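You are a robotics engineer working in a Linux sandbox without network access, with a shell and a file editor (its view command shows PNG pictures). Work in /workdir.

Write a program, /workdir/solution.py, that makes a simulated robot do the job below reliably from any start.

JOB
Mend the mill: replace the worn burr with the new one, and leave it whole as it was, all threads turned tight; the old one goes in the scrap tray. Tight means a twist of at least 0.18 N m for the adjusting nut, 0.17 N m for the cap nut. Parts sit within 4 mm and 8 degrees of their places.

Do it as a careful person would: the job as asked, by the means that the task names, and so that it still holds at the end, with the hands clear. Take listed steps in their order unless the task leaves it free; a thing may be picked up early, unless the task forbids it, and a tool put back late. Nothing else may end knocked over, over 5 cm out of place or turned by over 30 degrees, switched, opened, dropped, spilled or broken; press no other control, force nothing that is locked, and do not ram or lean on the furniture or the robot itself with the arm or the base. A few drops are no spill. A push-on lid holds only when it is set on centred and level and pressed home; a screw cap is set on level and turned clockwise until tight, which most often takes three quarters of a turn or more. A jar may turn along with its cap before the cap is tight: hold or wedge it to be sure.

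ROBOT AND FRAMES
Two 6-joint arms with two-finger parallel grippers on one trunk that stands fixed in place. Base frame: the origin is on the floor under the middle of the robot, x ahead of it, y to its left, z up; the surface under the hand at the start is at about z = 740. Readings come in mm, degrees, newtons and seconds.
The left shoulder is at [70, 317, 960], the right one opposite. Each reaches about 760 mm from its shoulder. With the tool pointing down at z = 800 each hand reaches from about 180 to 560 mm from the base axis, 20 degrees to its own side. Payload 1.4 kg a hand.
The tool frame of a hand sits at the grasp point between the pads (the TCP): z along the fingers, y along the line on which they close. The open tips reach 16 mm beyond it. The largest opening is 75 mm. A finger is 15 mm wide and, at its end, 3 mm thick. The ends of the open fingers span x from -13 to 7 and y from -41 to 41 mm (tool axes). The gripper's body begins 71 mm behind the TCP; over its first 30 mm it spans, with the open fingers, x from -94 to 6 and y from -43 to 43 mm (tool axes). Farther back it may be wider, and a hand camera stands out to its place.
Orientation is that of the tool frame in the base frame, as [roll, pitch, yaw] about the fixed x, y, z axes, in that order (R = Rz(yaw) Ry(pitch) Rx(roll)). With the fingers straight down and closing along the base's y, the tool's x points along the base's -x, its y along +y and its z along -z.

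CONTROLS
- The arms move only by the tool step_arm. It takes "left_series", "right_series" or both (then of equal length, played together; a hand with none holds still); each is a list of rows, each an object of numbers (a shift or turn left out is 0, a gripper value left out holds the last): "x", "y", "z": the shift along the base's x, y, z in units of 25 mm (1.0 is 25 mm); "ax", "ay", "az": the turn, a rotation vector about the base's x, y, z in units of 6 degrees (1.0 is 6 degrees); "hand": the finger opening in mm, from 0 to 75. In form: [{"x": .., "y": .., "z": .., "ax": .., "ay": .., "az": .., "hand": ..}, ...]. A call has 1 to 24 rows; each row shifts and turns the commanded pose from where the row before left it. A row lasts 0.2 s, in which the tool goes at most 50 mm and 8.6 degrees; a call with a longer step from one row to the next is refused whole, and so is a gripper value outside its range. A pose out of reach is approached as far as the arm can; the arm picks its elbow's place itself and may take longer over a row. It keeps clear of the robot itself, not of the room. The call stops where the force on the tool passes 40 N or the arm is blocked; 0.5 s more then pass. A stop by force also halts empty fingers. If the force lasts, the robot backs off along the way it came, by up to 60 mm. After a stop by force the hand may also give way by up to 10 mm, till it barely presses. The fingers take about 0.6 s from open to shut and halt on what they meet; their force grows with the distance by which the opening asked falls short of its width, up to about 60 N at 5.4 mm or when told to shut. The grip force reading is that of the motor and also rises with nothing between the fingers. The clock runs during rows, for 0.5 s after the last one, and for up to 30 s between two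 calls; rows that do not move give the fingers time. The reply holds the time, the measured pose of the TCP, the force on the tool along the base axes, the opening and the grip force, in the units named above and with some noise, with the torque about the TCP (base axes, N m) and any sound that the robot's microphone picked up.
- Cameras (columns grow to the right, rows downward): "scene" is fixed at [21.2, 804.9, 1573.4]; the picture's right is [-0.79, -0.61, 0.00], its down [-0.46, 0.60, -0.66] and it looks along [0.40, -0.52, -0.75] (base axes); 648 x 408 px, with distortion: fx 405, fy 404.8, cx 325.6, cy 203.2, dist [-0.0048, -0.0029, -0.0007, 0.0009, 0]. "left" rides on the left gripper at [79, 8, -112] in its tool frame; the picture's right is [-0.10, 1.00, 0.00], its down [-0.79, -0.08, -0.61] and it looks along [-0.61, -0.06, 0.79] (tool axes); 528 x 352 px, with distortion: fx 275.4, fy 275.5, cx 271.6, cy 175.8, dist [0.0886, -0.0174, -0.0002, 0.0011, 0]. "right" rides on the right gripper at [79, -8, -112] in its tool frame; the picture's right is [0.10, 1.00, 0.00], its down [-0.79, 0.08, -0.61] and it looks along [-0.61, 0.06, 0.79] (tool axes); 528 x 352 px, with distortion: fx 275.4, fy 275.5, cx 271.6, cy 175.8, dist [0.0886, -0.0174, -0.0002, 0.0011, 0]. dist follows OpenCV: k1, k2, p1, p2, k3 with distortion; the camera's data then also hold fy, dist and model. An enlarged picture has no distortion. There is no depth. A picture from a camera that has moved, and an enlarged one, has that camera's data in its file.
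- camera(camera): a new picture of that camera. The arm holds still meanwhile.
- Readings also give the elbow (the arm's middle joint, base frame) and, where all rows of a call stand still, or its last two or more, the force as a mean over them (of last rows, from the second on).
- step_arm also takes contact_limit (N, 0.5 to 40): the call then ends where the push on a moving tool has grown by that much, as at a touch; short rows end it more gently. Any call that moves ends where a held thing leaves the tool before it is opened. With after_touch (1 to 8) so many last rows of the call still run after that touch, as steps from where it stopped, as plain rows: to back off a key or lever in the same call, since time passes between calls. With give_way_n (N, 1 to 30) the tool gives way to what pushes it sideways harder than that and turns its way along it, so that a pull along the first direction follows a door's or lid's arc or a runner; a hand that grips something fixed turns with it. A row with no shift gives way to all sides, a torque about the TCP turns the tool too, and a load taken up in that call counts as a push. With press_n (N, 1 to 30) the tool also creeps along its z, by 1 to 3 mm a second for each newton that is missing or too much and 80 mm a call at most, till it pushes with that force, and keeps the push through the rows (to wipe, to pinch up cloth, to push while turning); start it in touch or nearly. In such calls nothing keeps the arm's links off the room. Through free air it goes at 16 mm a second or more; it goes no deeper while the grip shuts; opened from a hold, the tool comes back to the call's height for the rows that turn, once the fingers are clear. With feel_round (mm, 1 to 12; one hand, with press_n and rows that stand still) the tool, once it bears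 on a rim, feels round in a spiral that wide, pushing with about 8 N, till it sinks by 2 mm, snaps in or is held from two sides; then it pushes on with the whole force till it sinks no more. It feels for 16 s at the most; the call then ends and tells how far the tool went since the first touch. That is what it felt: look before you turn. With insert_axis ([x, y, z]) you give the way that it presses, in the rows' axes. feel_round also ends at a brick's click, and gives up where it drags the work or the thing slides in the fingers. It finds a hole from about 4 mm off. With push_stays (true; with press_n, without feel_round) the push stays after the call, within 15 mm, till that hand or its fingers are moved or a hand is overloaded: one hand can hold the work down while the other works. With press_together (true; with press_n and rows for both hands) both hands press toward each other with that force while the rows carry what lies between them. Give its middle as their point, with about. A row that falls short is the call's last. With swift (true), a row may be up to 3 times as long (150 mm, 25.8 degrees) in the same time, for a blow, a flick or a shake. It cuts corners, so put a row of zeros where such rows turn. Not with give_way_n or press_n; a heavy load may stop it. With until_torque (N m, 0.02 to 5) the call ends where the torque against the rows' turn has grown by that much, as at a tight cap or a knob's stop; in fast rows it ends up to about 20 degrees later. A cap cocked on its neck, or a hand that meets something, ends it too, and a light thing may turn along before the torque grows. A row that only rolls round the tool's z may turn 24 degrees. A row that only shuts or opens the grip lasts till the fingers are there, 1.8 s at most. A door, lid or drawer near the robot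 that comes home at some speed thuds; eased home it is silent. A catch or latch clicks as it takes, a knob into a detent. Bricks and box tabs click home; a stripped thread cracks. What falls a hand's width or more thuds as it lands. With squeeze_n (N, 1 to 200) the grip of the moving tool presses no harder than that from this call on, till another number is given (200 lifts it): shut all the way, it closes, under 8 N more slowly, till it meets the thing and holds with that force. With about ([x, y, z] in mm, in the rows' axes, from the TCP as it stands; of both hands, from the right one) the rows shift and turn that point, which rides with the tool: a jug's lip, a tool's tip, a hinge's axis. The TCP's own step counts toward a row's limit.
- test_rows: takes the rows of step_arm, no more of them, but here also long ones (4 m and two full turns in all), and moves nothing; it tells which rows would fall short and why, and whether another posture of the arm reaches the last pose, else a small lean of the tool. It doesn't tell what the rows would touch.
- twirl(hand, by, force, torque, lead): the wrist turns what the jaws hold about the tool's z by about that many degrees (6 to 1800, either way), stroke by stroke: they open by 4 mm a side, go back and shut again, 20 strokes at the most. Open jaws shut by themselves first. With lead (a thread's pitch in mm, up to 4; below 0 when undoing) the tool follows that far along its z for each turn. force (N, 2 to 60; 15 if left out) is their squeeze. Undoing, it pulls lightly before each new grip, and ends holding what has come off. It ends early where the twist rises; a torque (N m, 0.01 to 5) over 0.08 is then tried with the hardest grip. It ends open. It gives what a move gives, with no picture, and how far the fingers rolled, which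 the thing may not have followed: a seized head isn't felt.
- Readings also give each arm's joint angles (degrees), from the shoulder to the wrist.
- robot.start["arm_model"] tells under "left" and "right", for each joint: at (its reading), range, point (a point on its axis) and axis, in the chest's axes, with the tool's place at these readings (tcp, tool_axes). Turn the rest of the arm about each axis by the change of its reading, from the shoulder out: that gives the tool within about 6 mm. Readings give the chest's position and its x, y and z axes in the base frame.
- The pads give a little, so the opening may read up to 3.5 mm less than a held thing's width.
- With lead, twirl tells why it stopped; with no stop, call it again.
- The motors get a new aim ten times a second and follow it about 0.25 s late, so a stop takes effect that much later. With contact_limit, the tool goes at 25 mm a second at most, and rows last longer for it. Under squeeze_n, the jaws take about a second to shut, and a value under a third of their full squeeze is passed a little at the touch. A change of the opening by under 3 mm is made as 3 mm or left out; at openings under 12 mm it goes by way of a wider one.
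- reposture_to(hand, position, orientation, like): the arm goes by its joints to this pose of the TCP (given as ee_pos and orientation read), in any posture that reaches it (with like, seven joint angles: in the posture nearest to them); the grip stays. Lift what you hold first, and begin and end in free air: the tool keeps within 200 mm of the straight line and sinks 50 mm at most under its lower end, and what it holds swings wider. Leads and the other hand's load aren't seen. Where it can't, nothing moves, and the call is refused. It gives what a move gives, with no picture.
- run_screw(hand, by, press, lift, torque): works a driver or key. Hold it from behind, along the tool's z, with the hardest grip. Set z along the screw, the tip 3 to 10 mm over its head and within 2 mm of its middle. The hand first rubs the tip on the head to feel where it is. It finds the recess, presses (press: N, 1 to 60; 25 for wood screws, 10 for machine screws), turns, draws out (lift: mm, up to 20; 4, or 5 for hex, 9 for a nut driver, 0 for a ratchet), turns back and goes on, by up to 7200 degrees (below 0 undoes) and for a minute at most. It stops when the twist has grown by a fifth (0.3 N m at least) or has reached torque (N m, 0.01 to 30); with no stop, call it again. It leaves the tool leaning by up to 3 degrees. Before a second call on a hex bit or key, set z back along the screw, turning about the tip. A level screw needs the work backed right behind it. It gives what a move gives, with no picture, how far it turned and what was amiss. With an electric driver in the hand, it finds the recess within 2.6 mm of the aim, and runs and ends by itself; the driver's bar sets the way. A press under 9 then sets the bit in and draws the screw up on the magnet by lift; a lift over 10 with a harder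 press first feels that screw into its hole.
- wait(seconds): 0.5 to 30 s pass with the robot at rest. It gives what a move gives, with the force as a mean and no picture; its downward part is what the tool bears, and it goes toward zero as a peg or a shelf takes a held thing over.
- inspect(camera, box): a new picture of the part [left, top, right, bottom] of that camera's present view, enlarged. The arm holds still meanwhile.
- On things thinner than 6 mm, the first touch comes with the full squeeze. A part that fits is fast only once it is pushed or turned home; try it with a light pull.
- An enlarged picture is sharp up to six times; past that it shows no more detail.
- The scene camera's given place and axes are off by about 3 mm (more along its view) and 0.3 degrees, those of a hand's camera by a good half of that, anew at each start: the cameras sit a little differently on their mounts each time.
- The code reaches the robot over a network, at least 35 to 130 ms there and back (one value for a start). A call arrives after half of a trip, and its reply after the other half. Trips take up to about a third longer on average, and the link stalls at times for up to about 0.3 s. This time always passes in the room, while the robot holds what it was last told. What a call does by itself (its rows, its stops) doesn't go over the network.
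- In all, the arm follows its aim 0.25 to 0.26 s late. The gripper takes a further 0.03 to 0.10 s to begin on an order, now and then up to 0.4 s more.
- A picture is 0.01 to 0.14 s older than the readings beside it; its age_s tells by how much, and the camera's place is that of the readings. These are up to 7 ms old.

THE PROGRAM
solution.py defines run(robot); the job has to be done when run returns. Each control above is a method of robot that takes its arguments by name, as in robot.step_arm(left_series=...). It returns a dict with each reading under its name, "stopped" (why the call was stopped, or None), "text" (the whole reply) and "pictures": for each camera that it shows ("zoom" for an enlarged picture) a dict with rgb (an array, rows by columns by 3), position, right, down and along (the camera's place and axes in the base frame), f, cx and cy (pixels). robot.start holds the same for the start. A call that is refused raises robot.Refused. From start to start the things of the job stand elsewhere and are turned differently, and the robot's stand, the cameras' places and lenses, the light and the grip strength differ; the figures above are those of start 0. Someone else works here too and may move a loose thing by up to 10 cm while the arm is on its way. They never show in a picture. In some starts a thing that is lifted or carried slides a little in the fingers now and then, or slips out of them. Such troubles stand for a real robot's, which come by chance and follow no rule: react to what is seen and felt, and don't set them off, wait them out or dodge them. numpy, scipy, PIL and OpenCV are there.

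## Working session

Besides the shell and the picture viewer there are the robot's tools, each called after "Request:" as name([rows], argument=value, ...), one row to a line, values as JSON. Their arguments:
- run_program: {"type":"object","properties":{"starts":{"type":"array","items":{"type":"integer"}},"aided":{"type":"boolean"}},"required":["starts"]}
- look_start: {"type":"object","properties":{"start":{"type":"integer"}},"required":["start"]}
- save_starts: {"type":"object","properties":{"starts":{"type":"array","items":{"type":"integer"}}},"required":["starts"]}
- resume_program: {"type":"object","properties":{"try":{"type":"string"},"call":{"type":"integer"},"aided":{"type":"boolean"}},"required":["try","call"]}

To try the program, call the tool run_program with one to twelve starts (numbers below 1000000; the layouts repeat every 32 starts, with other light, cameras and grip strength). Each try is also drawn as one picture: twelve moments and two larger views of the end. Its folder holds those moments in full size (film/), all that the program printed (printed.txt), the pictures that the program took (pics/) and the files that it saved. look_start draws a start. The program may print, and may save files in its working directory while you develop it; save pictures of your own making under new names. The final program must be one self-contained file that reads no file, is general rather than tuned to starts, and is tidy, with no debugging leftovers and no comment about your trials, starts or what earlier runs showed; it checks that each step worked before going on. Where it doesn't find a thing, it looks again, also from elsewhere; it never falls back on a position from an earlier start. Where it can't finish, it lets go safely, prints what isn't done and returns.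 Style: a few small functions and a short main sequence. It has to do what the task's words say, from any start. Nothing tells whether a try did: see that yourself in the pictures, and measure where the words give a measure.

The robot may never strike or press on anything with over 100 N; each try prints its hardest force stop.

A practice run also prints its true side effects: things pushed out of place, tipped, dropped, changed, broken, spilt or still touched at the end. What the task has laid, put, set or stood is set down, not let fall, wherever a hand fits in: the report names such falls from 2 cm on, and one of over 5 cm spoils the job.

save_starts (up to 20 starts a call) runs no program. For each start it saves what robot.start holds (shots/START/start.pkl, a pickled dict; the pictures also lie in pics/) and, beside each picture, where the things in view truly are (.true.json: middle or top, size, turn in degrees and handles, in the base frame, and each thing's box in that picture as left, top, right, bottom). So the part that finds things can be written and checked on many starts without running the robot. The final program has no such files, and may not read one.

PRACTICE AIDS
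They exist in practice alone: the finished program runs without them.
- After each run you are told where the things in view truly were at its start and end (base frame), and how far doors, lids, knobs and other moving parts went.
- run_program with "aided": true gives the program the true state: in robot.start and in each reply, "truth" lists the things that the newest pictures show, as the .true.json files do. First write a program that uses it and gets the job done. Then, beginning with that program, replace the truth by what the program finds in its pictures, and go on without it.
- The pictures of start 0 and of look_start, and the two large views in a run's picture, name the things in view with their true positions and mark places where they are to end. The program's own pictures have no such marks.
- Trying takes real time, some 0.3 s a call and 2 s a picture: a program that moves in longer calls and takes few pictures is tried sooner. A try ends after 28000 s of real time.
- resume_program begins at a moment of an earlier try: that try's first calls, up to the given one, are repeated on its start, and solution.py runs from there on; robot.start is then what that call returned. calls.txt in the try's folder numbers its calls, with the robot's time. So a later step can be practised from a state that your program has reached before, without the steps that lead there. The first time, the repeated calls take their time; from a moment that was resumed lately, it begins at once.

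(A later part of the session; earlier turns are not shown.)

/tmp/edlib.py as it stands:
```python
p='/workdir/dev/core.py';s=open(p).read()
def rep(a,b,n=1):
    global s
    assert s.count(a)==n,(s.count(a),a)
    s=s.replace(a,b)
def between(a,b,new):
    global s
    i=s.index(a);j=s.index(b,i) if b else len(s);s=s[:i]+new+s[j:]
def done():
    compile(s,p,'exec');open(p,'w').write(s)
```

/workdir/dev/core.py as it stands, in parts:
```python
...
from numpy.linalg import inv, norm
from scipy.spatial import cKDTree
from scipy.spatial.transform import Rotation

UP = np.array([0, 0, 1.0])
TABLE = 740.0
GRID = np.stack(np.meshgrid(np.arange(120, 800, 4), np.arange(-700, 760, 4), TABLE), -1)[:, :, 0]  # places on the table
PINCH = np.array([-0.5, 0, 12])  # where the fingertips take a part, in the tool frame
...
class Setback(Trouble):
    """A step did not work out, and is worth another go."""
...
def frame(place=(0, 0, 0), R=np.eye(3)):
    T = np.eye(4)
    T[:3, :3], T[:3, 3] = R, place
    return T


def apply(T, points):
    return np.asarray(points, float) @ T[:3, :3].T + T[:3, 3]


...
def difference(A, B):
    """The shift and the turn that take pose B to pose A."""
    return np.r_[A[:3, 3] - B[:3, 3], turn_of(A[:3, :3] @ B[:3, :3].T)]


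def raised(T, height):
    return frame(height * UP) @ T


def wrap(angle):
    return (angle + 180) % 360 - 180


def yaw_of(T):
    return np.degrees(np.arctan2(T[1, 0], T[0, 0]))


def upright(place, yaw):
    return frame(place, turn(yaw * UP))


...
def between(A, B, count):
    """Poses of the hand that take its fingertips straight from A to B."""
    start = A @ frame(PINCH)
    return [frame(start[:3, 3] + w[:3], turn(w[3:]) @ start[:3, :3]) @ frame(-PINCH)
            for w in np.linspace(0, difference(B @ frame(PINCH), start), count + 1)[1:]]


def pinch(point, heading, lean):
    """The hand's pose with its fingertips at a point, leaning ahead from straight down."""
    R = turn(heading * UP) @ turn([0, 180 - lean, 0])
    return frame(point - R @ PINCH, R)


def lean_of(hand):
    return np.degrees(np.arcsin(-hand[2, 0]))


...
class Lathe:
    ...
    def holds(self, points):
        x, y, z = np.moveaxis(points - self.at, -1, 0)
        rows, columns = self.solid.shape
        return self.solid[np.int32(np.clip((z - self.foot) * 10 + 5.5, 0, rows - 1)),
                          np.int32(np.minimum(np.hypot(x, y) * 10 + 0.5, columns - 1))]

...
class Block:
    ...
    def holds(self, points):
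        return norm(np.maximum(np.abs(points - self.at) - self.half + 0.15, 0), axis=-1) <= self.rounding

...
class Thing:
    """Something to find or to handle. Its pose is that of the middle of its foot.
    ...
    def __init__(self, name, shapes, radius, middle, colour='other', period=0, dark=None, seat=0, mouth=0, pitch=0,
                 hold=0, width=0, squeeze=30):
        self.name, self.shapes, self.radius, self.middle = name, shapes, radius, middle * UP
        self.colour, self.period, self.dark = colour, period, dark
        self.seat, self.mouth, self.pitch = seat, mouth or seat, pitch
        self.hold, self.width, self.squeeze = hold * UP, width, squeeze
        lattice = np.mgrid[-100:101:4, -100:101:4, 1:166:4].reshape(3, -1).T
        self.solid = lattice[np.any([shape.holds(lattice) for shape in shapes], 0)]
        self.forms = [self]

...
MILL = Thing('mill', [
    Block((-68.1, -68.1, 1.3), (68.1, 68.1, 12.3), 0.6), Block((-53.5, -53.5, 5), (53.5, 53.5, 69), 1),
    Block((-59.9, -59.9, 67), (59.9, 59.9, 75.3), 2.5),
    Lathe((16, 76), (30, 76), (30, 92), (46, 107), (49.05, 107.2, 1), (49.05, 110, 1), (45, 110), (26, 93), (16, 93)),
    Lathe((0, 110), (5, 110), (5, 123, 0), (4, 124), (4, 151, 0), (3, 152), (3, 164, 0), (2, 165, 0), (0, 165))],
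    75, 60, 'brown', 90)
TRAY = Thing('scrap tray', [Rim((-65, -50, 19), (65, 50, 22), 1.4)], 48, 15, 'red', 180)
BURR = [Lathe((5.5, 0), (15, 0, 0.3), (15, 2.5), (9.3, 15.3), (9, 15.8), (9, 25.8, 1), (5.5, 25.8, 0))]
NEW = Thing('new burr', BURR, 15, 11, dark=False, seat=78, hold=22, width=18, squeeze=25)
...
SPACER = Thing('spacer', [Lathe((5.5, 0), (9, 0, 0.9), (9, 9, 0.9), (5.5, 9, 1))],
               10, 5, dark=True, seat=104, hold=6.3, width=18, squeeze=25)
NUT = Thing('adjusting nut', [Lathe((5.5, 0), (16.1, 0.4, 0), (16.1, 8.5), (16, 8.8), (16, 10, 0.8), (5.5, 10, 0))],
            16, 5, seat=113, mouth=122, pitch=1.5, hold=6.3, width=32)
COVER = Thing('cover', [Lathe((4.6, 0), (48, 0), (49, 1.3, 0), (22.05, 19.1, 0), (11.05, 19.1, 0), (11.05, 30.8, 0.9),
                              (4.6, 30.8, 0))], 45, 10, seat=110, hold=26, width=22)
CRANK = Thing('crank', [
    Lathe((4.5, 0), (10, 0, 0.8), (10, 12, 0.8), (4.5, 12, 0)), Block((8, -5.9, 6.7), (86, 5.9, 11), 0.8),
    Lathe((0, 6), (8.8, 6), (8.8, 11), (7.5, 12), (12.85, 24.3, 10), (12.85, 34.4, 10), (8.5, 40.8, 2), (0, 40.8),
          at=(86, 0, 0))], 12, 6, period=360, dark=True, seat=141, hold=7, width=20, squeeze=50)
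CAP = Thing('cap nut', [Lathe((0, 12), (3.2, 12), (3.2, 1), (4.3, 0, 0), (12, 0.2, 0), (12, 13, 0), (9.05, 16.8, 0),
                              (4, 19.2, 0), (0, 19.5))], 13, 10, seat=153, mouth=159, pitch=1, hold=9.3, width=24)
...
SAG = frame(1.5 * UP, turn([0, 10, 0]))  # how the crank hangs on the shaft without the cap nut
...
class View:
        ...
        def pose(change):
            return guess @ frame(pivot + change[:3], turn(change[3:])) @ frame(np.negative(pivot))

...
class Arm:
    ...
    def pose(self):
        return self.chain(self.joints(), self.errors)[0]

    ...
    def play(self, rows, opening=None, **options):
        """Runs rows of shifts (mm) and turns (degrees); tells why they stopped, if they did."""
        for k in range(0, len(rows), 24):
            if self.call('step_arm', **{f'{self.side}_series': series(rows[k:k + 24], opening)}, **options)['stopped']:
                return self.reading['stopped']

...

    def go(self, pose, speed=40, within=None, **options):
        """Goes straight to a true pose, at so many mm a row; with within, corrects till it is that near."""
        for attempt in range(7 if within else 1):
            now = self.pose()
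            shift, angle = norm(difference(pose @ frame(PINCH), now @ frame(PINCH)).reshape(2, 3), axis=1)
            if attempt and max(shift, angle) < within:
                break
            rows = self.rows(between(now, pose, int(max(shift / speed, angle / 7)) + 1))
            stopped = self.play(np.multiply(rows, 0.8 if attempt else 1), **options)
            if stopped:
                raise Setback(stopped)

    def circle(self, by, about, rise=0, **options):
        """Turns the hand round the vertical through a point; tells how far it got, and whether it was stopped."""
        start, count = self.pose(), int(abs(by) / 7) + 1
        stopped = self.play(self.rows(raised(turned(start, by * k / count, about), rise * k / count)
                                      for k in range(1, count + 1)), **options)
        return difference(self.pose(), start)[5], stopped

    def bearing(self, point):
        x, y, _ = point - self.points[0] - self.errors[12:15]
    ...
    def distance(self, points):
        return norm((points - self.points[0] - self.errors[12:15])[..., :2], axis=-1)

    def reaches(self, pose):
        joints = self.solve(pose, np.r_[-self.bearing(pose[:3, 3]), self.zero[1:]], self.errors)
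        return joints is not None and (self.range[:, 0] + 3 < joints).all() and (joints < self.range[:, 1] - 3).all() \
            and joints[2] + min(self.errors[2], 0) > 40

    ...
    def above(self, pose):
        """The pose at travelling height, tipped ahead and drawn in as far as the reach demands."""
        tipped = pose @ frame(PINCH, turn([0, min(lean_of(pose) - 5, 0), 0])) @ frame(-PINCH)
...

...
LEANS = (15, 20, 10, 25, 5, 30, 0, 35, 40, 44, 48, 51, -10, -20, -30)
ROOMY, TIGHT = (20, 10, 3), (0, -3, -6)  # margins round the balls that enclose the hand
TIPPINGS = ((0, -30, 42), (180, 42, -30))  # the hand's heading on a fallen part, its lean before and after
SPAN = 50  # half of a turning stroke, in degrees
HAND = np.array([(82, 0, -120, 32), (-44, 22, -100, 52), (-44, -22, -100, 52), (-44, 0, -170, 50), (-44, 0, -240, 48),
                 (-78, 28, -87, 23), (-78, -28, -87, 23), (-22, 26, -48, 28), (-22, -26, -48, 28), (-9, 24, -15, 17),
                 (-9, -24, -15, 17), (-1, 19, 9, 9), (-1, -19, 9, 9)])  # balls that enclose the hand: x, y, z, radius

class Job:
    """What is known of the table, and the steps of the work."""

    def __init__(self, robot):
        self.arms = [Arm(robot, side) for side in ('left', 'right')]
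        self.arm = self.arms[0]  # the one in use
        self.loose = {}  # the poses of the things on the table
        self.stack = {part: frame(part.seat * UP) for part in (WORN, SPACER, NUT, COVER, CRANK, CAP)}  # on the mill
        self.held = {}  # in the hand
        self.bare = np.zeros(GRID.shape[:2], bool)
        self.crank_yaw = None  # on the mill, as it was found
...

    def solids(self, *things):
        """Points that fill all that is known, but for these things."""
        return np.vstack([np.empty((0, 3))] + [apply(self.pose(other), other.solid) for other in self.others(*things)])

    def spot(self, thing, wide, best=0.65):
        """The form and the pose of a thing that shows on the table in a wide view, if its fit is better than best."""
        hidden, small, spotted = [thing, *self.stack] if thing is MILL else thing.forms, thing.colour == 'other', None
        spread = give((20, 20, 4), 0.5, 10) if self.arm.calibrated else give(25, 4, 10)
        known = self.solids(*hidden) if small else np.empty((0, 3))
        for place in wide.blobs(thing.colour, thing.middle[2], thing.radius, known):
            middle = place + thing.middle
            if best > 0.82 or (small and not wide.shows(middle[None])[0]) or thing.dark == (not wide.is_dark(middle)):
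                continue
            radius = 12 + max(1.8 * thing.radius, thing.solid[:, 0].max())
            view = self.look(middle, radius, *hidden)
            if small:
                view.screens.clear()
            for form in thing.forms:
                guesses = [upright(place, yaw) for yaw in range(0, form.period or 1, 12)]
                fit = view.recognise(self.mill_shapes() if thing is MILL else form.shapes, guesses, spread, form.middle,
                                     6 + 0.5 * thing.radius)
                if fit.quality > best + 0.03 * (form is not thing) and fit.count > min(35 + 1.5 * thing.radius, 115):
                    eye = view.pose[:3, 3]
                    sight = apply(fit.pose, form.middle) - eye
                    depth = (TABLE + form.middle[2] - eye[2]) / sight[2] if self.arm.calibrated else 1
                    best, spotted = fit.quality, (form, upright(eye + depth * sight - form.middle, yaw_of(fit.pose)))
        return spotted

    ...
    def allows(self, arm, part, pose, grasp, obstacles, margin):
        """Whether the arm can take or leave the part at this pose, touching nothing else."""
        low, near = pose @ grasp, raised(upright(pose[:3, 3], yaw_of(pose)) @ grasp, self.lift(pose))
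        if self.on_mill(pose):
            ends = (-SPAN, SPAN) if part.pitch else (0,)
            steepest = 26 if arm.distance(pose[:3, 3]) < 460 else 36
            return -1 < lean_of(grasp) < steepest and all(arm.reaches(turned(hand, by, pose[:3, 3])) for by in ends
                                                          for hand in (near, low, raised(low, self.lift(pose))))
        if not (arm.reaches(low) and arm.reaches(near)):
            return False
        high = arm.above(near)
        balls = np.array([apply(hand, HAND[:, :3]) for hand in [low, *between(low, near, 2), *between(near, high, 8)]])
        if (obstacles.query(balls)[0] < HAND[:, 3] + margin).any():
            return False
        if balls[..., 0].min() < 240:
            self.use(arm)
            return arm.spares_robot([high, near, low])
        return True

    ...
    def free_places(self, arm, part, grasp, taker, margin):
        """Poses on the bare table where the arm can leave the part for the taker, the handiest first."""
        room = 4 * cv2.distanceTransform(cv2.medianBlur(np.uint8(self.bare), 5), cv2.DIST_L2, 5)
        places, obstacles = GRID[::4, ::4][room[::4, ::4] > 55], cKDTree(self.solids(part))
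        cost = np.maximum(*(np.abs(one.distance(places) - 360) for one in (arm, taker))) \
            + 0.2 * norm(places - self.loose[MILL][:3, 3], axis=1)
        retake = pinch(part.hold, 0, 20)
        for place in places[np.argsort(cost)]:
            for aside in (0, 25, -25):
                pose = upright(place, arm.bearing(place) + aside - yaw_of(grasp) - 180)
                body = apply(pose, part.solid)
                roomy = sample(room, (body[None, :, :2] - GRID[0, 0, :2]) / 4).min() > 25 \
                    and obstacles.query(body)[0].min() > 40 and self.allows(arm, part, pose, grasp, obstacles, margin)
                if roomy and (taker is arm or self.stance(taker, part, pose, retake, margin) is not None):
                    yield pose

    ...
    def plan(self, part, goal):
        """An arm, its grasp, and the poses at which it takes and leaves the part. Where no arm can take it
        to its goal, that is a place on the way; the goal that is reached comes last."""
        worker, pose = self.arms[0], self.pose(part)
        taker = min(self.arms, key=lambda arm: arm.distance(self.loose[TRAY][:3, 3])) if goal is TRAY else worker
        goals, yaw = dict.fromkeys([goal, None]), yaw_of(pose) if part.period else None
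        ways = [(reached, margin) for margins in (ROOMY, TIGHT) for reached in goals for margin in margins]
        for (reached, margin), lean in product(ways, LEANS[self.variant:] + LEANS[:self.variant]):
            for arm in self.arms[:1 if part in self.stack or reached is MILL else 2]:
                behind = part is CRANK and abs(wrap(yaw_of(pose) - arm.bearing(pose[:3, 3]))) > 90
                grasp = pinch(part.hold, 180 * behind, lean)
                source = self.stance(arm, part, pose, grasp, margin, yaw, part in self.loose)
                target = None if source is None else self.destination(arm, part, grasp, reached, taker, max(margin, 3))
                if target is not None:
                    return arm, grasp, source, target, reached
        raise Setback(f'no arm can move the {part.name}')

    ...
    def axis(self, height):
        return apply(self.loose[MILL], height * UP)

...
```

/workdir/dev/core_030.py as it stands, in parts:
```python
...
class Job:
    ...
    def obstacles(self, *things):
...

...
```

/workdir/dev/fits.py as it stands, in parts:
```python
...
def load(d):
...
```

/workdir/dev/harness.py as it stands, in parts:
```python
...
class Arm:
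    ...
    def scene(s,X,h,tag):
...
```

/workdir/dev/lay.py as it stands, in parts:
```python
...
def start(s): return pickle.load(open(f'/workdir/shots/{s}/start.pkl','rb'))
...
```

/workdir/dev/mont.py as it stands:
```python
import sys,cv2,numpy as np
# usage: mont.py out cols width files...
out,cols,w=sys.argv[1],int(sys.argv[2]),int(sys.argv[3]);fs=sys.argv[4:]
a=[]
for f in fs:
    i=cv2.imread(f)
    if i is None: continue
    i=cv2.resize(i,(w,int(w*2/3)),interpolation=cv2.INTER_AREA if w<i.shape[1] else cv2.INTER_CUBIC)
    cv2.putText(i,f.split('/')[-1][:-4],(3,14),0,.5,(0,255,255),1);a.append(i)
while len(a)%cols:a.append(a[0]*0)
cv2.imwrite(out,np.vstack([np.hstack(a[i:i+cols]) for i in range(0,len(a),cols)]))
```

View /workdir/runs/042_start204/film.png

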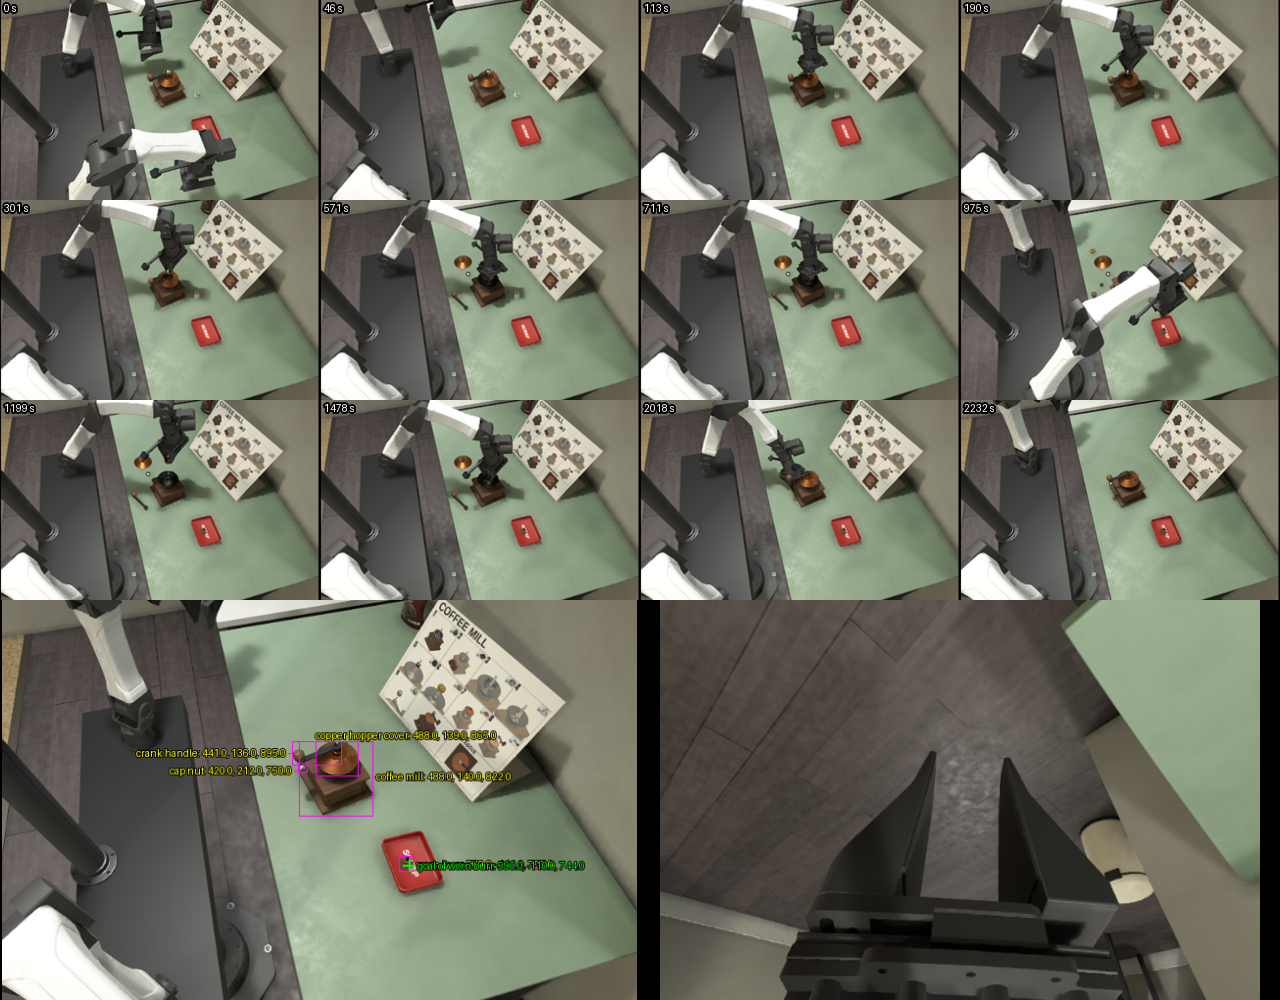

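```bash
cd /workdir; ls runs/042_start204/pics | grep png | sort -n | tail -45 | tr '\n' ' '; python3 - <<'EOF'
import json,glob,numpy as np
fs=sorted(glob.glob('/workdir/runs/042_start204/pics/*.json'),key=lambda f:int(f.split('/')[-1].split('_')[0]))
print(json.load(open(fs[-1])).keys())
for f in fs[-45:]:
    j=json.load(open(f));print(f.split('/')[-1],np.round(j['position']),np.round(j['along'],2),np.round(j['right'],2))
EOF
```

```text
1478_zoom.png 1482_zoom.png 1491_zoom.png 1501_zoom.png 1502_left.png 1503_zoom.png 1504_zoom.png 1505_zoom.png 1509_zoom.png 1510_left.png 1511_zoom.png 1512_zoom.png 1513_zoom.png 1517_zoom.png 1521_zoom.png 1530_zoom.png 1540_zoom.png 1541_left.png 1542_zoom.png 1543_zoom.png 1544_zoom.png 1545_zoom.png 1549_zoom.png 1550_left.png 1551_zoom.png 1552_zoom.png 1553_zoom.png 1558_zoom.png 1562_zoom.png 1571_zoom.png 1581_zoom.png 1582_left.png 1583_zoom.png 1584_zoom.png 1585_zoom.png 1586_zoom.png 1590_zoom.png 1591_left.png 1592_zoom.png 1593_zoom.png 1594_zoom.png 1595_zoom.png 1599_zoom.png 1603_zoom.png 1612_zoom.png dict_keys(['position', 'right', 'down', 'along', 'f', 'cx', 'cy', 'age_s'])
1478_zoom.json [ 320.  202. 1063.] [ 0.75 -0.3  -0.59] [ 0.37  0.93 -0.01]
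1482_zoom.json [346. 318. 869.] [ 0.53 -0.74 -0.42] [0.82 0.58 0.02]
1491_zoom.json [346. 314. 829.] [ 0.53 -0.74 -0.42] [0.82 0.58 0.01]
1501_zoom.json [ 342.  314. 1042.] [ 0.52 -0.74 -0.43] [0.82 0.57 0.  ]
1502_left.json [ 342.  314. 1042.] [ 0.52 -0.74 -0.43] [0.82 0.57 0.  ]
1503_zoom.json [ 342.  314. 1042.] [ 0.52 -0.74 -0.43] [0.82 0.57 0.  ]
1504_zoom.json [ 342.  314. 1042.] [ 0.52 -0.74 -0.43] [0.82 0.57 0.  ]
1505_zoom.json [ 341.  314. 1042.] [ 0.52 -0.74 -0.43] [0.82 0.57 0.  ]
1509_zoom.json [ 212.  263. 1110.] [ 0.65 -0.32 -0.68] [ 0.43  0.9  -0.02]
1510_left.json [ 213.  263. 1110.] [ 0.65 -0.32 -0.68] [ 0.43  0.9  -0.02]
1511_zoom.json [ 213.  263. 1110.] [ 0.65 -0.32 -0.68] [ 0.43  0.9  -0.02]
1512_zoom.json [ 212.  263. 1110.] [ 0.65 -0.32 -0.68] [ 0.43  0.9  -0.02]
1513_zoom.json [ 212.  263. 1110.] [ 0.65 -0.32 -0.68] [ 0.43  0.9  -0.02]
1517_zoom.json [ 321.  204. 1060.] [ 0.75 -0.3  -0.59] [ 0.37  0.93 -0.02]
1521_zoom.json [343. 317. 868.] [ 0.53 -0.73 -0.42] [0.82 0.57 0.03]
1530_zoom.json [346. 314. 829.] [ 0.53 -0.74 -0.42] [0.82 0.58 0.01]
1540_zoom.json [ 344.  313. 1044.] [ 0.52 -0.74 -0.43] [ 0.82  0.58 -0.  ]
1541_left.json [ 344.  313. 1044.] [ 0.52 -0.74 -0.43] [ 0.82  0.58 -0.  ]
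1542_zoom.json [ 344.  313. 1044.] [ 0.52 -0.74 -0.43] [ 0.82  0.58 -0.  ]
1543_zoom.json [ 344.  312. 1044.] [ 0.52 -0.74 -0.43] [ 0.82  0.58 -0.  ]
1544_zoom.json [ 344.  312. 1044.] [ 0.52 -0.74 -0.43] [ 0.82  0.58 -0.  ]
1545_zoom.json [ 344.  312. 1044.] [ 0.52 -0.74 -0.43] [ 0.82  0.58 -0.  ]
1549_zoom.json [ 212.  262. 1112.] [ 0.65 -0.32 -0.68] [ 0.43  0.9  -0.02]
1550_left.json [ 212.  262. 1112.] [ 0.65 -0.32 -0.68] [ 0.43  0.9  -0.02]
1551_zoom.json [ 212.  262. 1112.] [ 0.65 -0.32 -0.68] [ 0.43  0.9  -0.02]
1552_zoom.json [ 212.  262. 1112.] [ 0.65 -0.32 -0.68] [ 0.43  0.9  -0.02]
1553_zoom.json [ 212.  262. 1112.] [ 0.65 -0.32 -0.68] [ 0.43  0.9  -0.02]
1558_zoom.json [ 322.  204. 1062.] [ 0.75 -0.31 -0.58] [ 0.37  0.93 -0.01]
1562_zoom.json [347. 315. 870.] [ 0.53 -0.73 -0.42] [0.81 0.58 0.02]
1571_zoom.json [347. 315. 830.] [ 0.53 -0.74 -0.43] [0.82 0.58 0.02]
1581_zoom.json [ 344.  315. 1044.] [ 0.52 -0.74 -0.43] [0.82 0.58 0.  ]
1582_left.json [ 344.  314. 1044.] [ 0.52 -0.74 -0.43] [0.82 0.58 0.  ]
1583_zoom.json [ 344.  314. 1044.] [ 0.52 -0.74 -0.43] [0.82 0.58 0.  ]
1584_zoom.json [ 344.  314. 1044.] [ 0.52 -0.74 -0.43] [0.82 0.57 0.  ]
1585_zoom.json [ 344.  314. 1044.] [ 0.52 -0.74 -0.43] [0.82 0.57 0.  ]
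1586_zoom.json [ 344.  314. 1044.] [ 0.52 -0.74 -0.43] [0.82 0.57 0.  ]
1590_zoom.json [ 212.  262. 1110.] [ 0.66 -0.32 -0.68] [ 0.43  0.9  -0.02]
1591_left.json [ 212.  262. 1110.] [ 0.66 -0.32 -0.68] [ 0.43  0.9  -0.02]
1592_zoom.json [ 212.  262. 1110.] [ 0.66 -0.32 -0.68] [ 0.43  0.9  -0.02]
1593_zoom.json [ 211.  262. 1110.] [ 0.66 -0.32 -0.68] [ 0.43  0.9  -0.02]
1594_zoom.json [ 211.  262. 1110.] [ 0.66 -0.32 -0.68] [ 0.43  0.9  -0.02]
1595_zoom.json [ 211.  262. 1110.] [ 0.66 -0.32 -0.68] [ 0.43  0.9  -0.02]
1599_zoom.json [ 322.  204. 1063.] [ 0.75 -0.31 -0.58] [ 0.37  0.93 -0.01]
1603_zoom.json [343. 318. 869.] [ 0.53 -0.74 -0.42] [0.81 0.58 0.01]
1612_zoom.json [346. 315. 829.] [ 0.53 -0.74 -0.42] [0.82 0.58 0.01]
```

```bash
cd /workdir; P=runs/042_start204/pics; python3 dev/mont.py /tmp/m.png 3 480 $P/1482_zoom.png $P/1491_zoom.png $P/1502_left.png $P/1603_zoom.png $P/1612_zoom.png runs/042_start204/film/10_2018s.png; awk '$1>=1505 && $1<=1548' runs/042_start204/calls.txt | tr '\n' ';'
```

```text
1505 2156.0 s step_arm;1506 2157.3 s step_arm;1507 2158.1 s step_arm;1508 2158.2 s inspect;1509 2159.0 s camera;1510 2159.2 s inspect;1511 2163.9 s inspect;1512 2168.2 s inspect;1513 2173.0 s inspect;1514 2177.3 s step_arm;1515 2179.0 s step_arm;1516 2179.8 s step_arm;1517 2179.9 s inspect;1518 2181.1 s camera;1519 2181.3 s inspect;1520 2188.0 s inspect;1521 2192.0 s inspect;1522 2196.3 s inspect;1523 2200.9 s step_arm;1524 2202.4 s step_arm;1525 2203.2 s step_arm;1526 2203.3 s inspect;1527 2206.8 s step_arm;1528 2208.4 s step_arm;1529 2210.6 s step_arm;1530 2210.7 s inspect;1531 2212.0 s step_arm;1532 2213.4 s step_arm;1533 2214.2 s step_arm;1534 2215.1 s step_arm;1535 2215.9 s step_arm;1536 2216.7 s step_arm;1537 2217.5 s step_arm;1538 2218.3 s step_arm;1539 2218.4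 s inspect;1540 2219.8 s step_arm;1541 2220.6 s step_arm;1542 2221.6 s step_arm;1543 2223.2 s wait;1544 2224.0 s step_arm;1545 2226.0 s step_arm;1546 2227.6 s step_arm;1547 2231.1 s step_arm;1548 2231.9 s step_arm;
```

View /tmp/m.png

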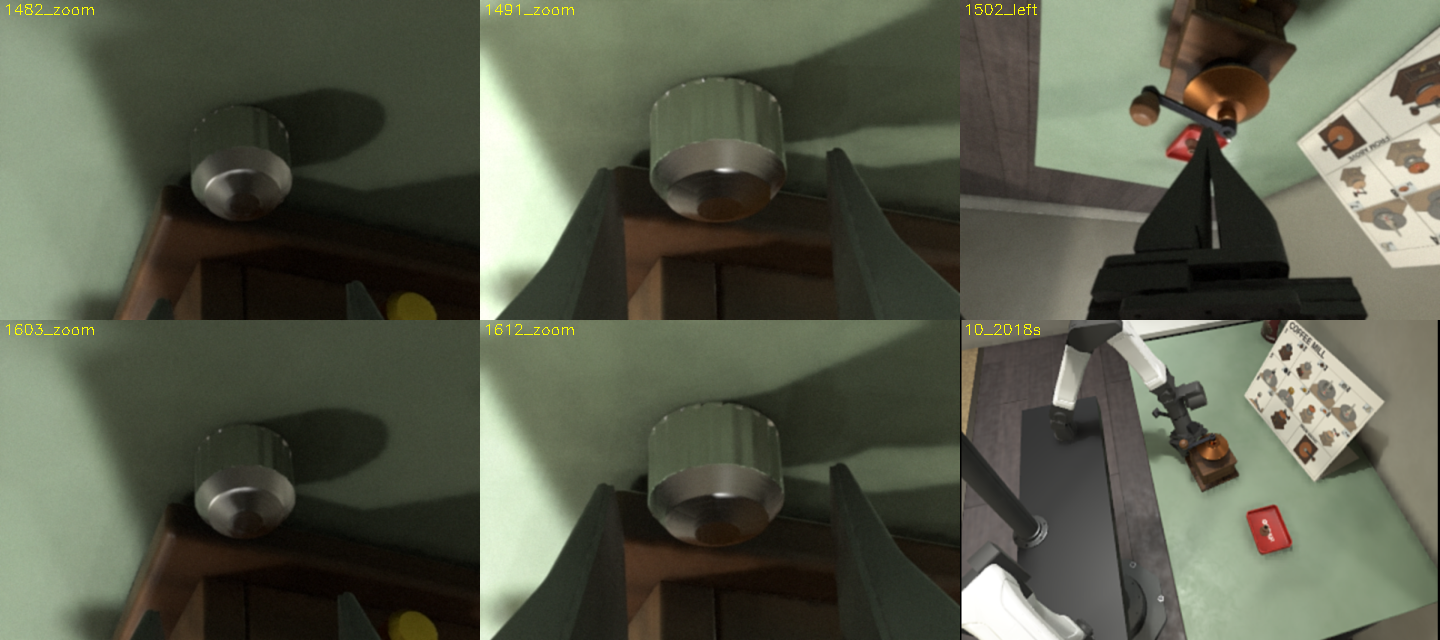

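```bash
cd /workdir; ls shots | tr '\n' ' '; cat > /tmp/p1.py <<'EOF'
import sys,os,pickle,time;sys.path.insert(0,'/workdir/dev');os.chdir('/tmp')
from core import *
np.set_printoptions(precision=1,suppress=True,linewidth=200)
class R:
    def __init__(s,k): s.start=pickle.load(open(f'/workdir/shots/{k}/start.pkl','rb'))
    def test_rows(s,**k): return {}
def mk(k,mill,yaw,stack):
    j=Job(R(k));j.use=lambda a:None
    for a in j.arms: a.spares_robot=lambda p:True
    j.loose[MILL]=upright((*mill,TABLE),yaw);j.stack={p:frame(p.seat*UP) for p in stack}
    if CRANK in j.stack: j.stack[CRANK]=j.stack[CRANK]@SAG
    j.bare[:]=(GRID[...,0]>300)&(GRID[...,0]<700)&(abs(GRID[...,1])<500);j.crank_yaw=0
    j.arms.sort(key=lambda a:a.distance(j.axis(0)))
    return j
def clearance(j,arm,part,src,grasp):
    ob=cKDTree(j.solids(part));low=src@grasp;near=raised(low,40);high=arm.above(near)
    balls=np.array([apply(h,HAND[:,:3]) for h in [low,*between(low,near,2),*between(near,high,8)]])
    return (ob.query(balls)[0]-HAND[:,3]).min(0)
if __name__=='__main__':
    j=mk(12,(488,140),-169,(NEW,SPACER,NUT,COVER,CRANK))
    for d in((0,0),(0,4),(-4,0)):
      j.loose[CAP]=upright((420+d[0],212+d[1],TABLE),0)
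      t=time.time();arm,grasp,src,tg,reached=j.plan(CAP,MILL)
      print(arm.side,lean_of(grasp).round(),wrap(yaw_of(src@grasp)+180).round(),reached and reached.name,clearance(j,arm,CAP,src,grasp),time.time()-t)
    j.loose[CAP]=upright((420,212,TABLE),0)
    for h in(-90,-79,-70,-60):
      for lean in(15,25,35,45):
        src=upright((420,212,TABLE),h);g=pinch(CAP.hold,0,lean);print(h,lean,j.arms[0].reaches(src@g),clearance(j,j.arms[0],CAP,src,g))
EOF
python3 /tmp/p1.py
```

```text
0 1 10 11 12 13 14 15 16 17 18 19 2 20 21 22 23 24 25 26 27 28 29 3 30 31 4 5 6 7 8 9 left 25.0 -54.0 mill [124.4   9.3  12.9  62.1 115.4   9.3  16.1  16.1   3.8  24.5  12.4  19.7   5.3] 2.5602965354919434
left 25.0 -53.0 mill [127.7  13.   14.2  65.7 118.4  12.1  16.9  20.2   5.8  28.6  14.5  23.8   8.3] 2.540203809738159
left 25.0 -44.0 mill [124.5  14.5  12.8  58.5 111.4  15.4  13.9  20.2   3.4  28.5  12.1  23.2   4.9] 2.53550386428833
-90 15 True [113.7 -20.   10.1  42.2  96.3 -12.4   6.1 -10.4   8.2   5.4  20.6   7.7  16. ]
-90 25 True [125.2  -4.1  18.8  64.8 126.2   1.3  26.1   0.5  15.9  10.1  24.2   8.2  16.4]
-90 35 True [136.3  12.5  29.1  80.8 146.8  14.2  47.7  11.2  24.8  14.6  26.9   8.7  16.8]
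-90 45 True [140.2  28.9  40.4  97.  162.9  30.8  57.6  21.5  33.9  19.   29.1   9.1  17.2]
-79 15 True [115.7 -18.2   5.7  41.9  95.5 -14.2   1.1  -5.6   4.1   9.8  17.1  11.3  12.8]
-79 25 True [127.6   0.1  17.2  67.1 124.2   1.2  20.7   5.5  12.7  14.7  21.   11.8  13.2]
-79 35 True [139.   18.3  27.6  84.4 151.9  18.   42.3  16.5  22.1  19.3  24.3  12.3  13.6]
-79 45 True [142.9  35.8  39.1 102.8 169.8  36.2  55.7  26.9  31.5  23.8  26.4  12.7  14. ]
-70 15 True [115.1 -15.8   2.   41.5  94.5 -13.3   1.6  -1.4   0.6  13.6  13.9  14.2  10. ]
-70 25 True [127.    3.5  15.7  67.2 121.7   3.2  17.7   9.5   9.7  18.4  18.1  14.7  10.5]
-70 35 True [138.3  22.6  26.1  86.8 149.2  21.6  38.2  20.4  19.5  23.   22.2  15.2  10.9]
-70 45 True [141.6  39.5  37.6 105.8 173.3  40.6  54.   30.6  29.3  27.3  24.2  15.6  11.3]
-60 15 True [113.8 -12.4  -2.2  41.   93.1 -11.1   1.5   3.2  -3.5  17.7  10.3  17.3   6.8]
-60 25 True [125.6   7.1  14.   64.2 118.1   7.2  16.5  13.7   6.1  22.2  14.6  17.8   7.3]
-60 35 True [136.9  26.4  24.2  88.8 144.2  25.9  34.1  24.1  16.3  26.7  19.   18.3   7.7]
-60 45 True [139.2  40.9  35.5 106.4 171.2  45.2  52.   33.9  26.3  30.3  21.6  18.7   8.1]
```

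```bash
cd /workdir; python3 - <<'EOF'
import json,re,glob,numpy as np
t=json.load(open(glob.glob('shots/12/pics/*scene.true.json')[0]))
for x in (t if isinstance(t,list) else t.values()):
    if isinstance(x,dict) and x.get('name') in('grounds drawer','coffee mill'): print(x)
L=[]
for f in glob.glob('runs/03[567]_*/steps.txt'):
    prev=None;lag=np.zeros(3);cnt=0
    for l in open(f):
        a=l.split();n=int(a[0]);side=a[2];rows=int(a[3]);v=[np.array(x.split(),float) for x in re.findall(r'\[([^\]]*)\]',l)]
        if prev and prev[0]==n-1 and prev[1]==side and rows==1 and 0<np.linalg.norm(v[0][:3])<8:
            lag=lag+v[0][:3]-(v[1]-prev[2]);cnt+=1
        else:
            if cnt: L.append((np.linalg.norm(lag),cnt,f,prev[0],lag.round(1)))
            lag=np.zeros(3);cnt=0
        prev=(n,side,v[1])
L.sort(key=lambda r:-r[0]);print(len(L),np.percentile([r[0] for r in L],[50,90,99,99.9]))
for r in L[:25]: print(round(r[0],1),*r[1:])
EOF
```

```text
5313 [ 1.26885775  3.89538158  7.24426484 12.55235924]
24.3 6 runs/037_start104/steps.txt 1371 [ -5.9   2.6 -23.4]
21.2 6 runs/037_start104/steps.txt 1190 [ -2.2   0.6 -21.1]
21.1 6 runs/037_start104/steps.txt 1703 [ -3.4   3.5 -20.5]
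15.6 5 runs/037_start104/steps.txt 1589 [  0.9   1.4 -15.5]
14.1 6 runs/037_start104/steps.txt 1379 [ -9.3  -3.2 -10.1]
12.7 6 runs/037_start106/steps.txt 750 [-11.6   5.    1. ]
12.3 1 runs/036_start69/steps.txt 670 [ 4.4 -2.  11.3]
12.2 6 runs/037_start104/steps.txt 1711 [ -3.2  -0.7 -11.8]
11.9 6 runs/037_start104/steps.txt 1597 [  4.1   2.  -11. ]
11.6 6 runs/035_start70/steps.txt 1058 [11.5 -1.4  0.7]
11.6 6 runs/036_start93/steps.txt 1308 [-8.7  7.4 -1.9]
11.2 6 runs/037_start104/steps.txt 1198 [-3.8 -5.  -9.3]
11.0 6 runs/036_start93/steps.txt 1716 [ 6.8 -7.7  3.9]
9.8 4 runs/035_start70/steps.txt 656 [ 3.3 -1.7  9.1]
9.6 6 runs/037_start94/steps.txt 850 [ 5.5 -7.6 -2.2]
9.5 4 runs/036_start88/steps.txt 691 [ 2.4 -2.9  8.7]
9.2 5 runs/037_start102/steps.txt 628 [2.1 0.3 9. ]
9.2 6 runs/036_start84/steps.txt 729 [-9.2  0.2 -0.2]
9.2 3 runs/035_start82/steps.txt 560 [ 3.3 -2.5  8.2]
9.2 3 runs/035_start69/steps.txt 560 [3.6 0.7 8.4]
8.9 6 runs/037_start102/steps.txt 638 [ 3.5 -2.6  7.8]
8.9 4 runs/037_start93/steps.txt 337 [ 1.4 -1.4  8.7]
8.6 4 runs/037_start100/steps.txt 546 [ 3.6 -1.5  7.7]
8.6 6 runs/037_start93/steps.txt 997 [3.  0.6 8. ]
8.5 6 runs/035_start65/steps.txt 734 [ 7.9 -1.3 -2.8]
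```

```bash
cd /workdir; python3 - <<'EOF'
import json,re,glob,numpy as np
t=json.load(open(glob.glob('shots/12/pics/*scene.true.json')[0]))
print(str(t)[:900])
L=[]
for f in glob.glob('runs/03[567]_*/steps.txt'):
    prev=None;lag=np.zeros(3);cnt=0;low=0
    for l in open(f):
        a=l.split();n=int(a[0]);side=a[2];rows=int(a[3]);v=[np.array(x.split(),float) for x in re.findall(r'\[([^\]]*)\]',l)]
        d=v[0][:3]-(v[1]-prev[2]) if prev and prev[1]==side else np.zeros(3)
        if prev and prev[0]==n-1 and prev[1]==side and rows==1 and 0<np.linalg.norm(v[0][:3])<8:
            lag=lag+d;cnt+=1;low=min(low,lag[2])
        else:
            if cnt: L.append((low,cnt,f,prev[0],lag.round(1)))
            lag=d;cnt=0;low=d[2]
        prev=(n,side,v[1])
L.sort(key=lambda r:r[0]);print(len(L),np.percentile([r[0] for r in L],[50,10,1,0.1]))
for r in L[:22]: print(round(r[0],1),*r[1:])
EOF
```

```text
{'time_s': 0.0, 'things': [{'name': 'coffee mill', 'centre': [487.0, 140.0, 822.0], 'size': [136.0, 136.0, 165.0], 'yaw': -169.0, 'tilt': 0, 'foot_top_z': [740.0, 905.0], 'box': [304, 165, 383, 246]}, {'name': 'grounds drawer', 'centre': [484.0, 156.0, 772.0], 'size': [82.0, 112.0, 36.0], 'yaw': -169.0, 'tilt': 0, 'foot_top_z': [754.0, 790.0]}, {'name': 'burr', 'centre': [620.0, 86.0, 753.0], 'size': [30.0, 30.0, 26.0], 'yaw': -86.0, 'tilt': 0, 'foot_top_z': [740.0, 766.0], 'box': [402, 222, 417, 239]}, {'name': 'copper hopper cover', 'centre': [487.0, 140.0, 865.0], 'size': [98.0, 98.0, 31.0], 'yaw': -169.0, 'tilt': 0, 'foot_top_z': [850.0, 881.0], 'box': [318, 161, 369, 201]}, {'name': 'crank handle', 'centre': [443.0, 132.0, 901.0], 'size': [109.0, 26.0, 41.0], 'yaw': -169.0, 'tilt': 0, 'foot_top_z': [881.0, 922.0], 'box': [292, 160, 349, 180]}, {'name': 'cap nut', 'centre':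 [487.0, 1
5313 [ -0.5     -3.7     -6.7    -13.8816]
-29.2 6 runs/037_start104/steps.txt 1371 [ -7.2   3.2 -29.2]
-26.3 6 runs/037_start104/steps.txt 1190 [ -2.4   0.2 -26.3]
-26.0 6 runs/037_start104/steps.txt 1703 [ -3.5   4.5 -26. ]
-19.8 5 runs/037_start104/steps.txt 1589 [  1.7   0.8 -19.8]
-14.5 6 runs/037_start104/steps.txt 1711 [ -3.1  -1.1 -14.5]
-14.1 6 runs/037_start104/steps.txt 1597 [  5.9   3.5 -14.1]
-13.4 6 runs/037_start104/steps.txt 1379 [-11.   -4.4 -13.4]
-12.2 6 runs/037_start104/steps.txt 1198 [ -3.4  -6.3 -12.2]
-8.7 3 runs/036_start73/steps.txt 1017 [-6.6 -3.6 -7.5]
-8.7 1 runs/037_start102/steps.txt 243 [-1.7 -1.5 -8.7]
-8.7 6 runs/035_start65/steps.txt 1149 [ 3.2 -1.8 -1.7]
-8.3 6 runs/037_start93/steps.txt 1055 [-1.1 -3.4 -1.2]
-8.2 4 runs/037_start93/steps.txt 378 [-3.1 -1.7 -7.4]
-8.1 3 runs/035_start70/steps.txt 258 [-1.2  0.2 -8.1]
-8.1 6 runs/037_start93/steps.txt 500 [-6.1  0.4 -0.7]
-8.0 1 runs/036_start88/steps.txt 294 [ 2.6  1.  -8. ]
-7.9 1 runs/036_start94/steps.txt 3 [ 1.1  0.4 -7.9]
-7.9 1 runs/035_start87/steps.txt 702 [ 1.4  0.  -7.9]
-7.8 6 runs/036_start93/steps.txt 1013 [-0.8  0.2 -3.3]
-7.8 6 runs/036_start93/steps.txt 298 [ 1.5  2.  -7.8]
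-7.8 6 runs/037_start93/steps.txt 1408 [-0.  -0.8 -1.2]
-7.8 6 runs/037_start93/steps.txt 634 [-5.1  2.4 -3.1]
```

```bash
cd /workdir; cat > /tmp/e1.py <<'EOF'
exec(open('/tmp/edlib.py').read())
rep('''from scipy.spatial import cKDTree
''','''from scipy.ndimage import binary_erosion
from scipy.spatial import cKDTree
''')
rep('''        lattice = np.mgrid[-100:101:4, -100:101:4, 1:166:4].reshape(3, -1).T
        self.solid = lattice[np.any([shape.holds(lattice) for shape in shapes], 0)]
''','''        lattice = np.moveaxis(np.mgrid[-100.5:101:3, -100.5:101:3, 3:166:3], 0, -1)
        inside = np.any([shape.holds(lattice) for shape in shapes], 0)
        self.skin = lattice[inside & ~binary_erosion(inside)]
''')
s=s.replace('thing.solid[','thing.skin[').replace('other.solid)','other.skin)').replace('part.solid)','part.skin)').replace('self.solids(','self.skins(')
rep('''    def solids(self, *things):
        """Points that fill all that is known, but for these things."""''','''    def skins(self, *things):
        """Points all over what is known, but for these things."""''')
rep('''TRAY = Thing(''','''MILL.skin = np.vstack([MILL.skin, [(71, 0, 32), (0, 71, 32), (-71, 0, 32), (0, -71, 32)]])  # the drawer's knob, on any side
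TRAY = Thing(''')
between('HAND = np.array(','\n\nclass Job:','''BODY = np.array([(82, 0, -120, 32), (-44, 22, -100, 52), (-44, -22, -100, 52), (-44, 0, -170, 50), (-44, 0, -240, 48),
                 (-78, 28, -87, 23), (-78, -28, -87, 23)])  # balls that enclose the hand: x, y, z, radius
FINGER = np.array([(-22, 7, -48, 28), (-9, 5, -15, 17), (-5, 2, 4, 10), (-5, 1.5, 12.5, 5), (2, 1.5, 12.5, 5)])


def hand_balls(opening):
    finger = FINGER + [0, opening / 2, 0, 0]
    return np.vstack([BODY, finger, finger * [1, -1, 1, 1]])
''')
rep('''        high = arm.above(near)
        balls = np.array([apply(hand, HAND[:, :3]) for hand in [low, *between(low, near, 2), *between(near, high, 8)]])
        if (obstacles.query(balls)[0] < HAND[:, 3] + margin).any():
            return False
        if balls[..., 0].min() < 240:
''','''        high, (*centres, radii) = arm.above(near), hand_balls(part.width + 14).T
        way = [low, *between(low, near, 4), *between(near, high, 10)]
        balls = np.array([apply(hand, np.transpose(centres)) for hand in way])
        if (obstacles.query(balls)[0] < radii + max(margin, 0) + min(margin, 0) * radii / 50).any():
            return False
        if balls[..., 0].min() < 240:
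''')
rep('''ROOMY, TIGHT = (20, 10, 3), (0, -3, -6)  # margins round the balls that enclose the hand''',
    '''ROOMY, TIGHT = (20, 10, 5), (2, -2, -6)  # margins round the balls that enclose the hand; small balls shrink less''')
between('    def go(self, pose, speed=40','    def circle(','''    def go(self, pose, speed=40, within=None, **options):
        """Goes straight to a true pose, at so many mm a row. With within, it corrects till it is that near,
        or till the fingers bear on something."""
        lag = np.zeros(6)
        for attempt in range(7 if within else 1):
            now, read = self.pose(), self.read
            shift, angle = norm(difference(pose @ frame(PINCH), now @ frame(PINCH)).reshape(2, 3), axis=1)
            if attempt and max(shift, angle) < within:
                break
            rows = np.array(self.rows(between(now, pose, int(max(shift / speed, angle / 7)) + 1)))
            rows *= 0.8 if attempt else 1
            stopped = self.play(rows, **options)
            if stopped:
                raise Setback(stopped)
            lag[:3] += (rows.sum(0) - difference(self.read, read))[:3]
            if within and lag[2] < -12:
                self.play([-lag / 2] * 2)
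                break

''')
s=s.replace('max(margin, 3)','max(margin, 5)')
done()
EOF
python3 /tmp/e1.py; grep -n "solid\b\|HAND\|options" dev/core.py | cut -c1-140; cat > /tmp/p2.py <<'EOF'
exec(open('/tmp/p1.py').read().split("def clearance")[0])
print({t.name:len(t.skin) for t in (MILL,TRAY,NEW,SPACER,NUT,COVER,CRANK,CAP)},TRAY.skin.min(0),TRAY.skin.max(0),MILL.skin.max(0),CRANK.skin.max(0))
def clearance(j,arm,part,src,grasp):
    H=hand_balls(part.width+14);ob=cKDTree(j.skins(part));low=src@grasp;near=raised(low,40);high=arm.above(near)
    balls=np.array([apply(h,H[:,:3]) for h in [low,*between(low,near,4),*between(near,high,10)]])
    return (ob.query(balls)[0]-H[:,3]).min(0)
j=mk(12,(488,140),-169,(NEW,SPACER,NUT,COVER,CRANK))
for d in((0,0),(0,4),(-4,0),(0,-3)):
  j.loose[CAP]=upright((420+d[0],212+d[1],TABLE),0)
  t=time.time();arm,grasp,src,tg,reached=j.plan(CAP,MILL)
  print(arm.side,lean_of(grasp).round(),wrap(yaw_of(src@grasp)+180).round(),reached and reached.name,clearance(j,arm,CAP,src,grasp),time.time()-t)
EOF
python3 /tmp/p2.py
```

```text
123:        solid = cv2.fillPoly(np.zeros(section.max(0)[::-1] + 5, np.uint8), [section], 1)
124:        self.solid = cv2.erode(solid, np.ones((5, 5))) > 0
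128:        rows, columns = self.solid.shape
129:        return self.solid[np.int32(np.clip((z - self.foot) * 10 + 5.5, 0, rows - 1)),
521:    def play(self, rows, opening=None, **options):
524:            if self.call('step_arm', **{f'{self.side}_series': series(rows[k:k + 24], opening)}, **options)['stopped']:
537:    def go(self, pose, speed=40, within=None, **options):
548:            stopped = self.play(rows, **options)
556:    def circle(self, by, about, rise=0, **options):
560:                                      for k in range(1, count + 1)), **options)
1142:    def twist(self, nut, by, press=0, **options):
1145:        done, stopped = self.arm.circle(by, self.axis(0), by / 360 * nut.pitch, **options)
{'mill': 8800, 'scrap tray': 292, 'new burr': 232, 'spacer': 40, 'adjusting nut': 192, 'cover': 1472, 'crank': 398, 'cap nut': 168} [-64.5 -49.5  21. ] [64.5 49.5 21. ] [ 71.  71. 162.] [97.5 10.5 39. ]
left 30.0 -74.0 None [130.5  11.8  20.   78.  136.4  11.2  30.2  10.9  16.6   9.3   9.   15.   12.3  16.5   7.    6.6  12.3] 12.966690301895142
left 25.0 -63.0 mill [127.    9.9  14.9  69.4 121.9   8.1  20.5  13.8  22.3  16.   16.6  22.7   6.3  14.6   5.8   5.9  12.2] 3.0449161529541016
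left 25.0 -64.0 mill [124.9   8.6  15.1  65.7 119.2   6.4  16.6  10.4  18.8  12.7  13.2  19.3   7.3  15.1   5.8   6.1  11.7] 3.045086622238159
left 44.0 -74.0 None [135.4  33.3  32.8 101.2 168.6  34.7  51.4  22.6  18.9   8.4   6.4  11.5  23.7  17.6   6.7   5.1   9.6] 13.23172378540039
```

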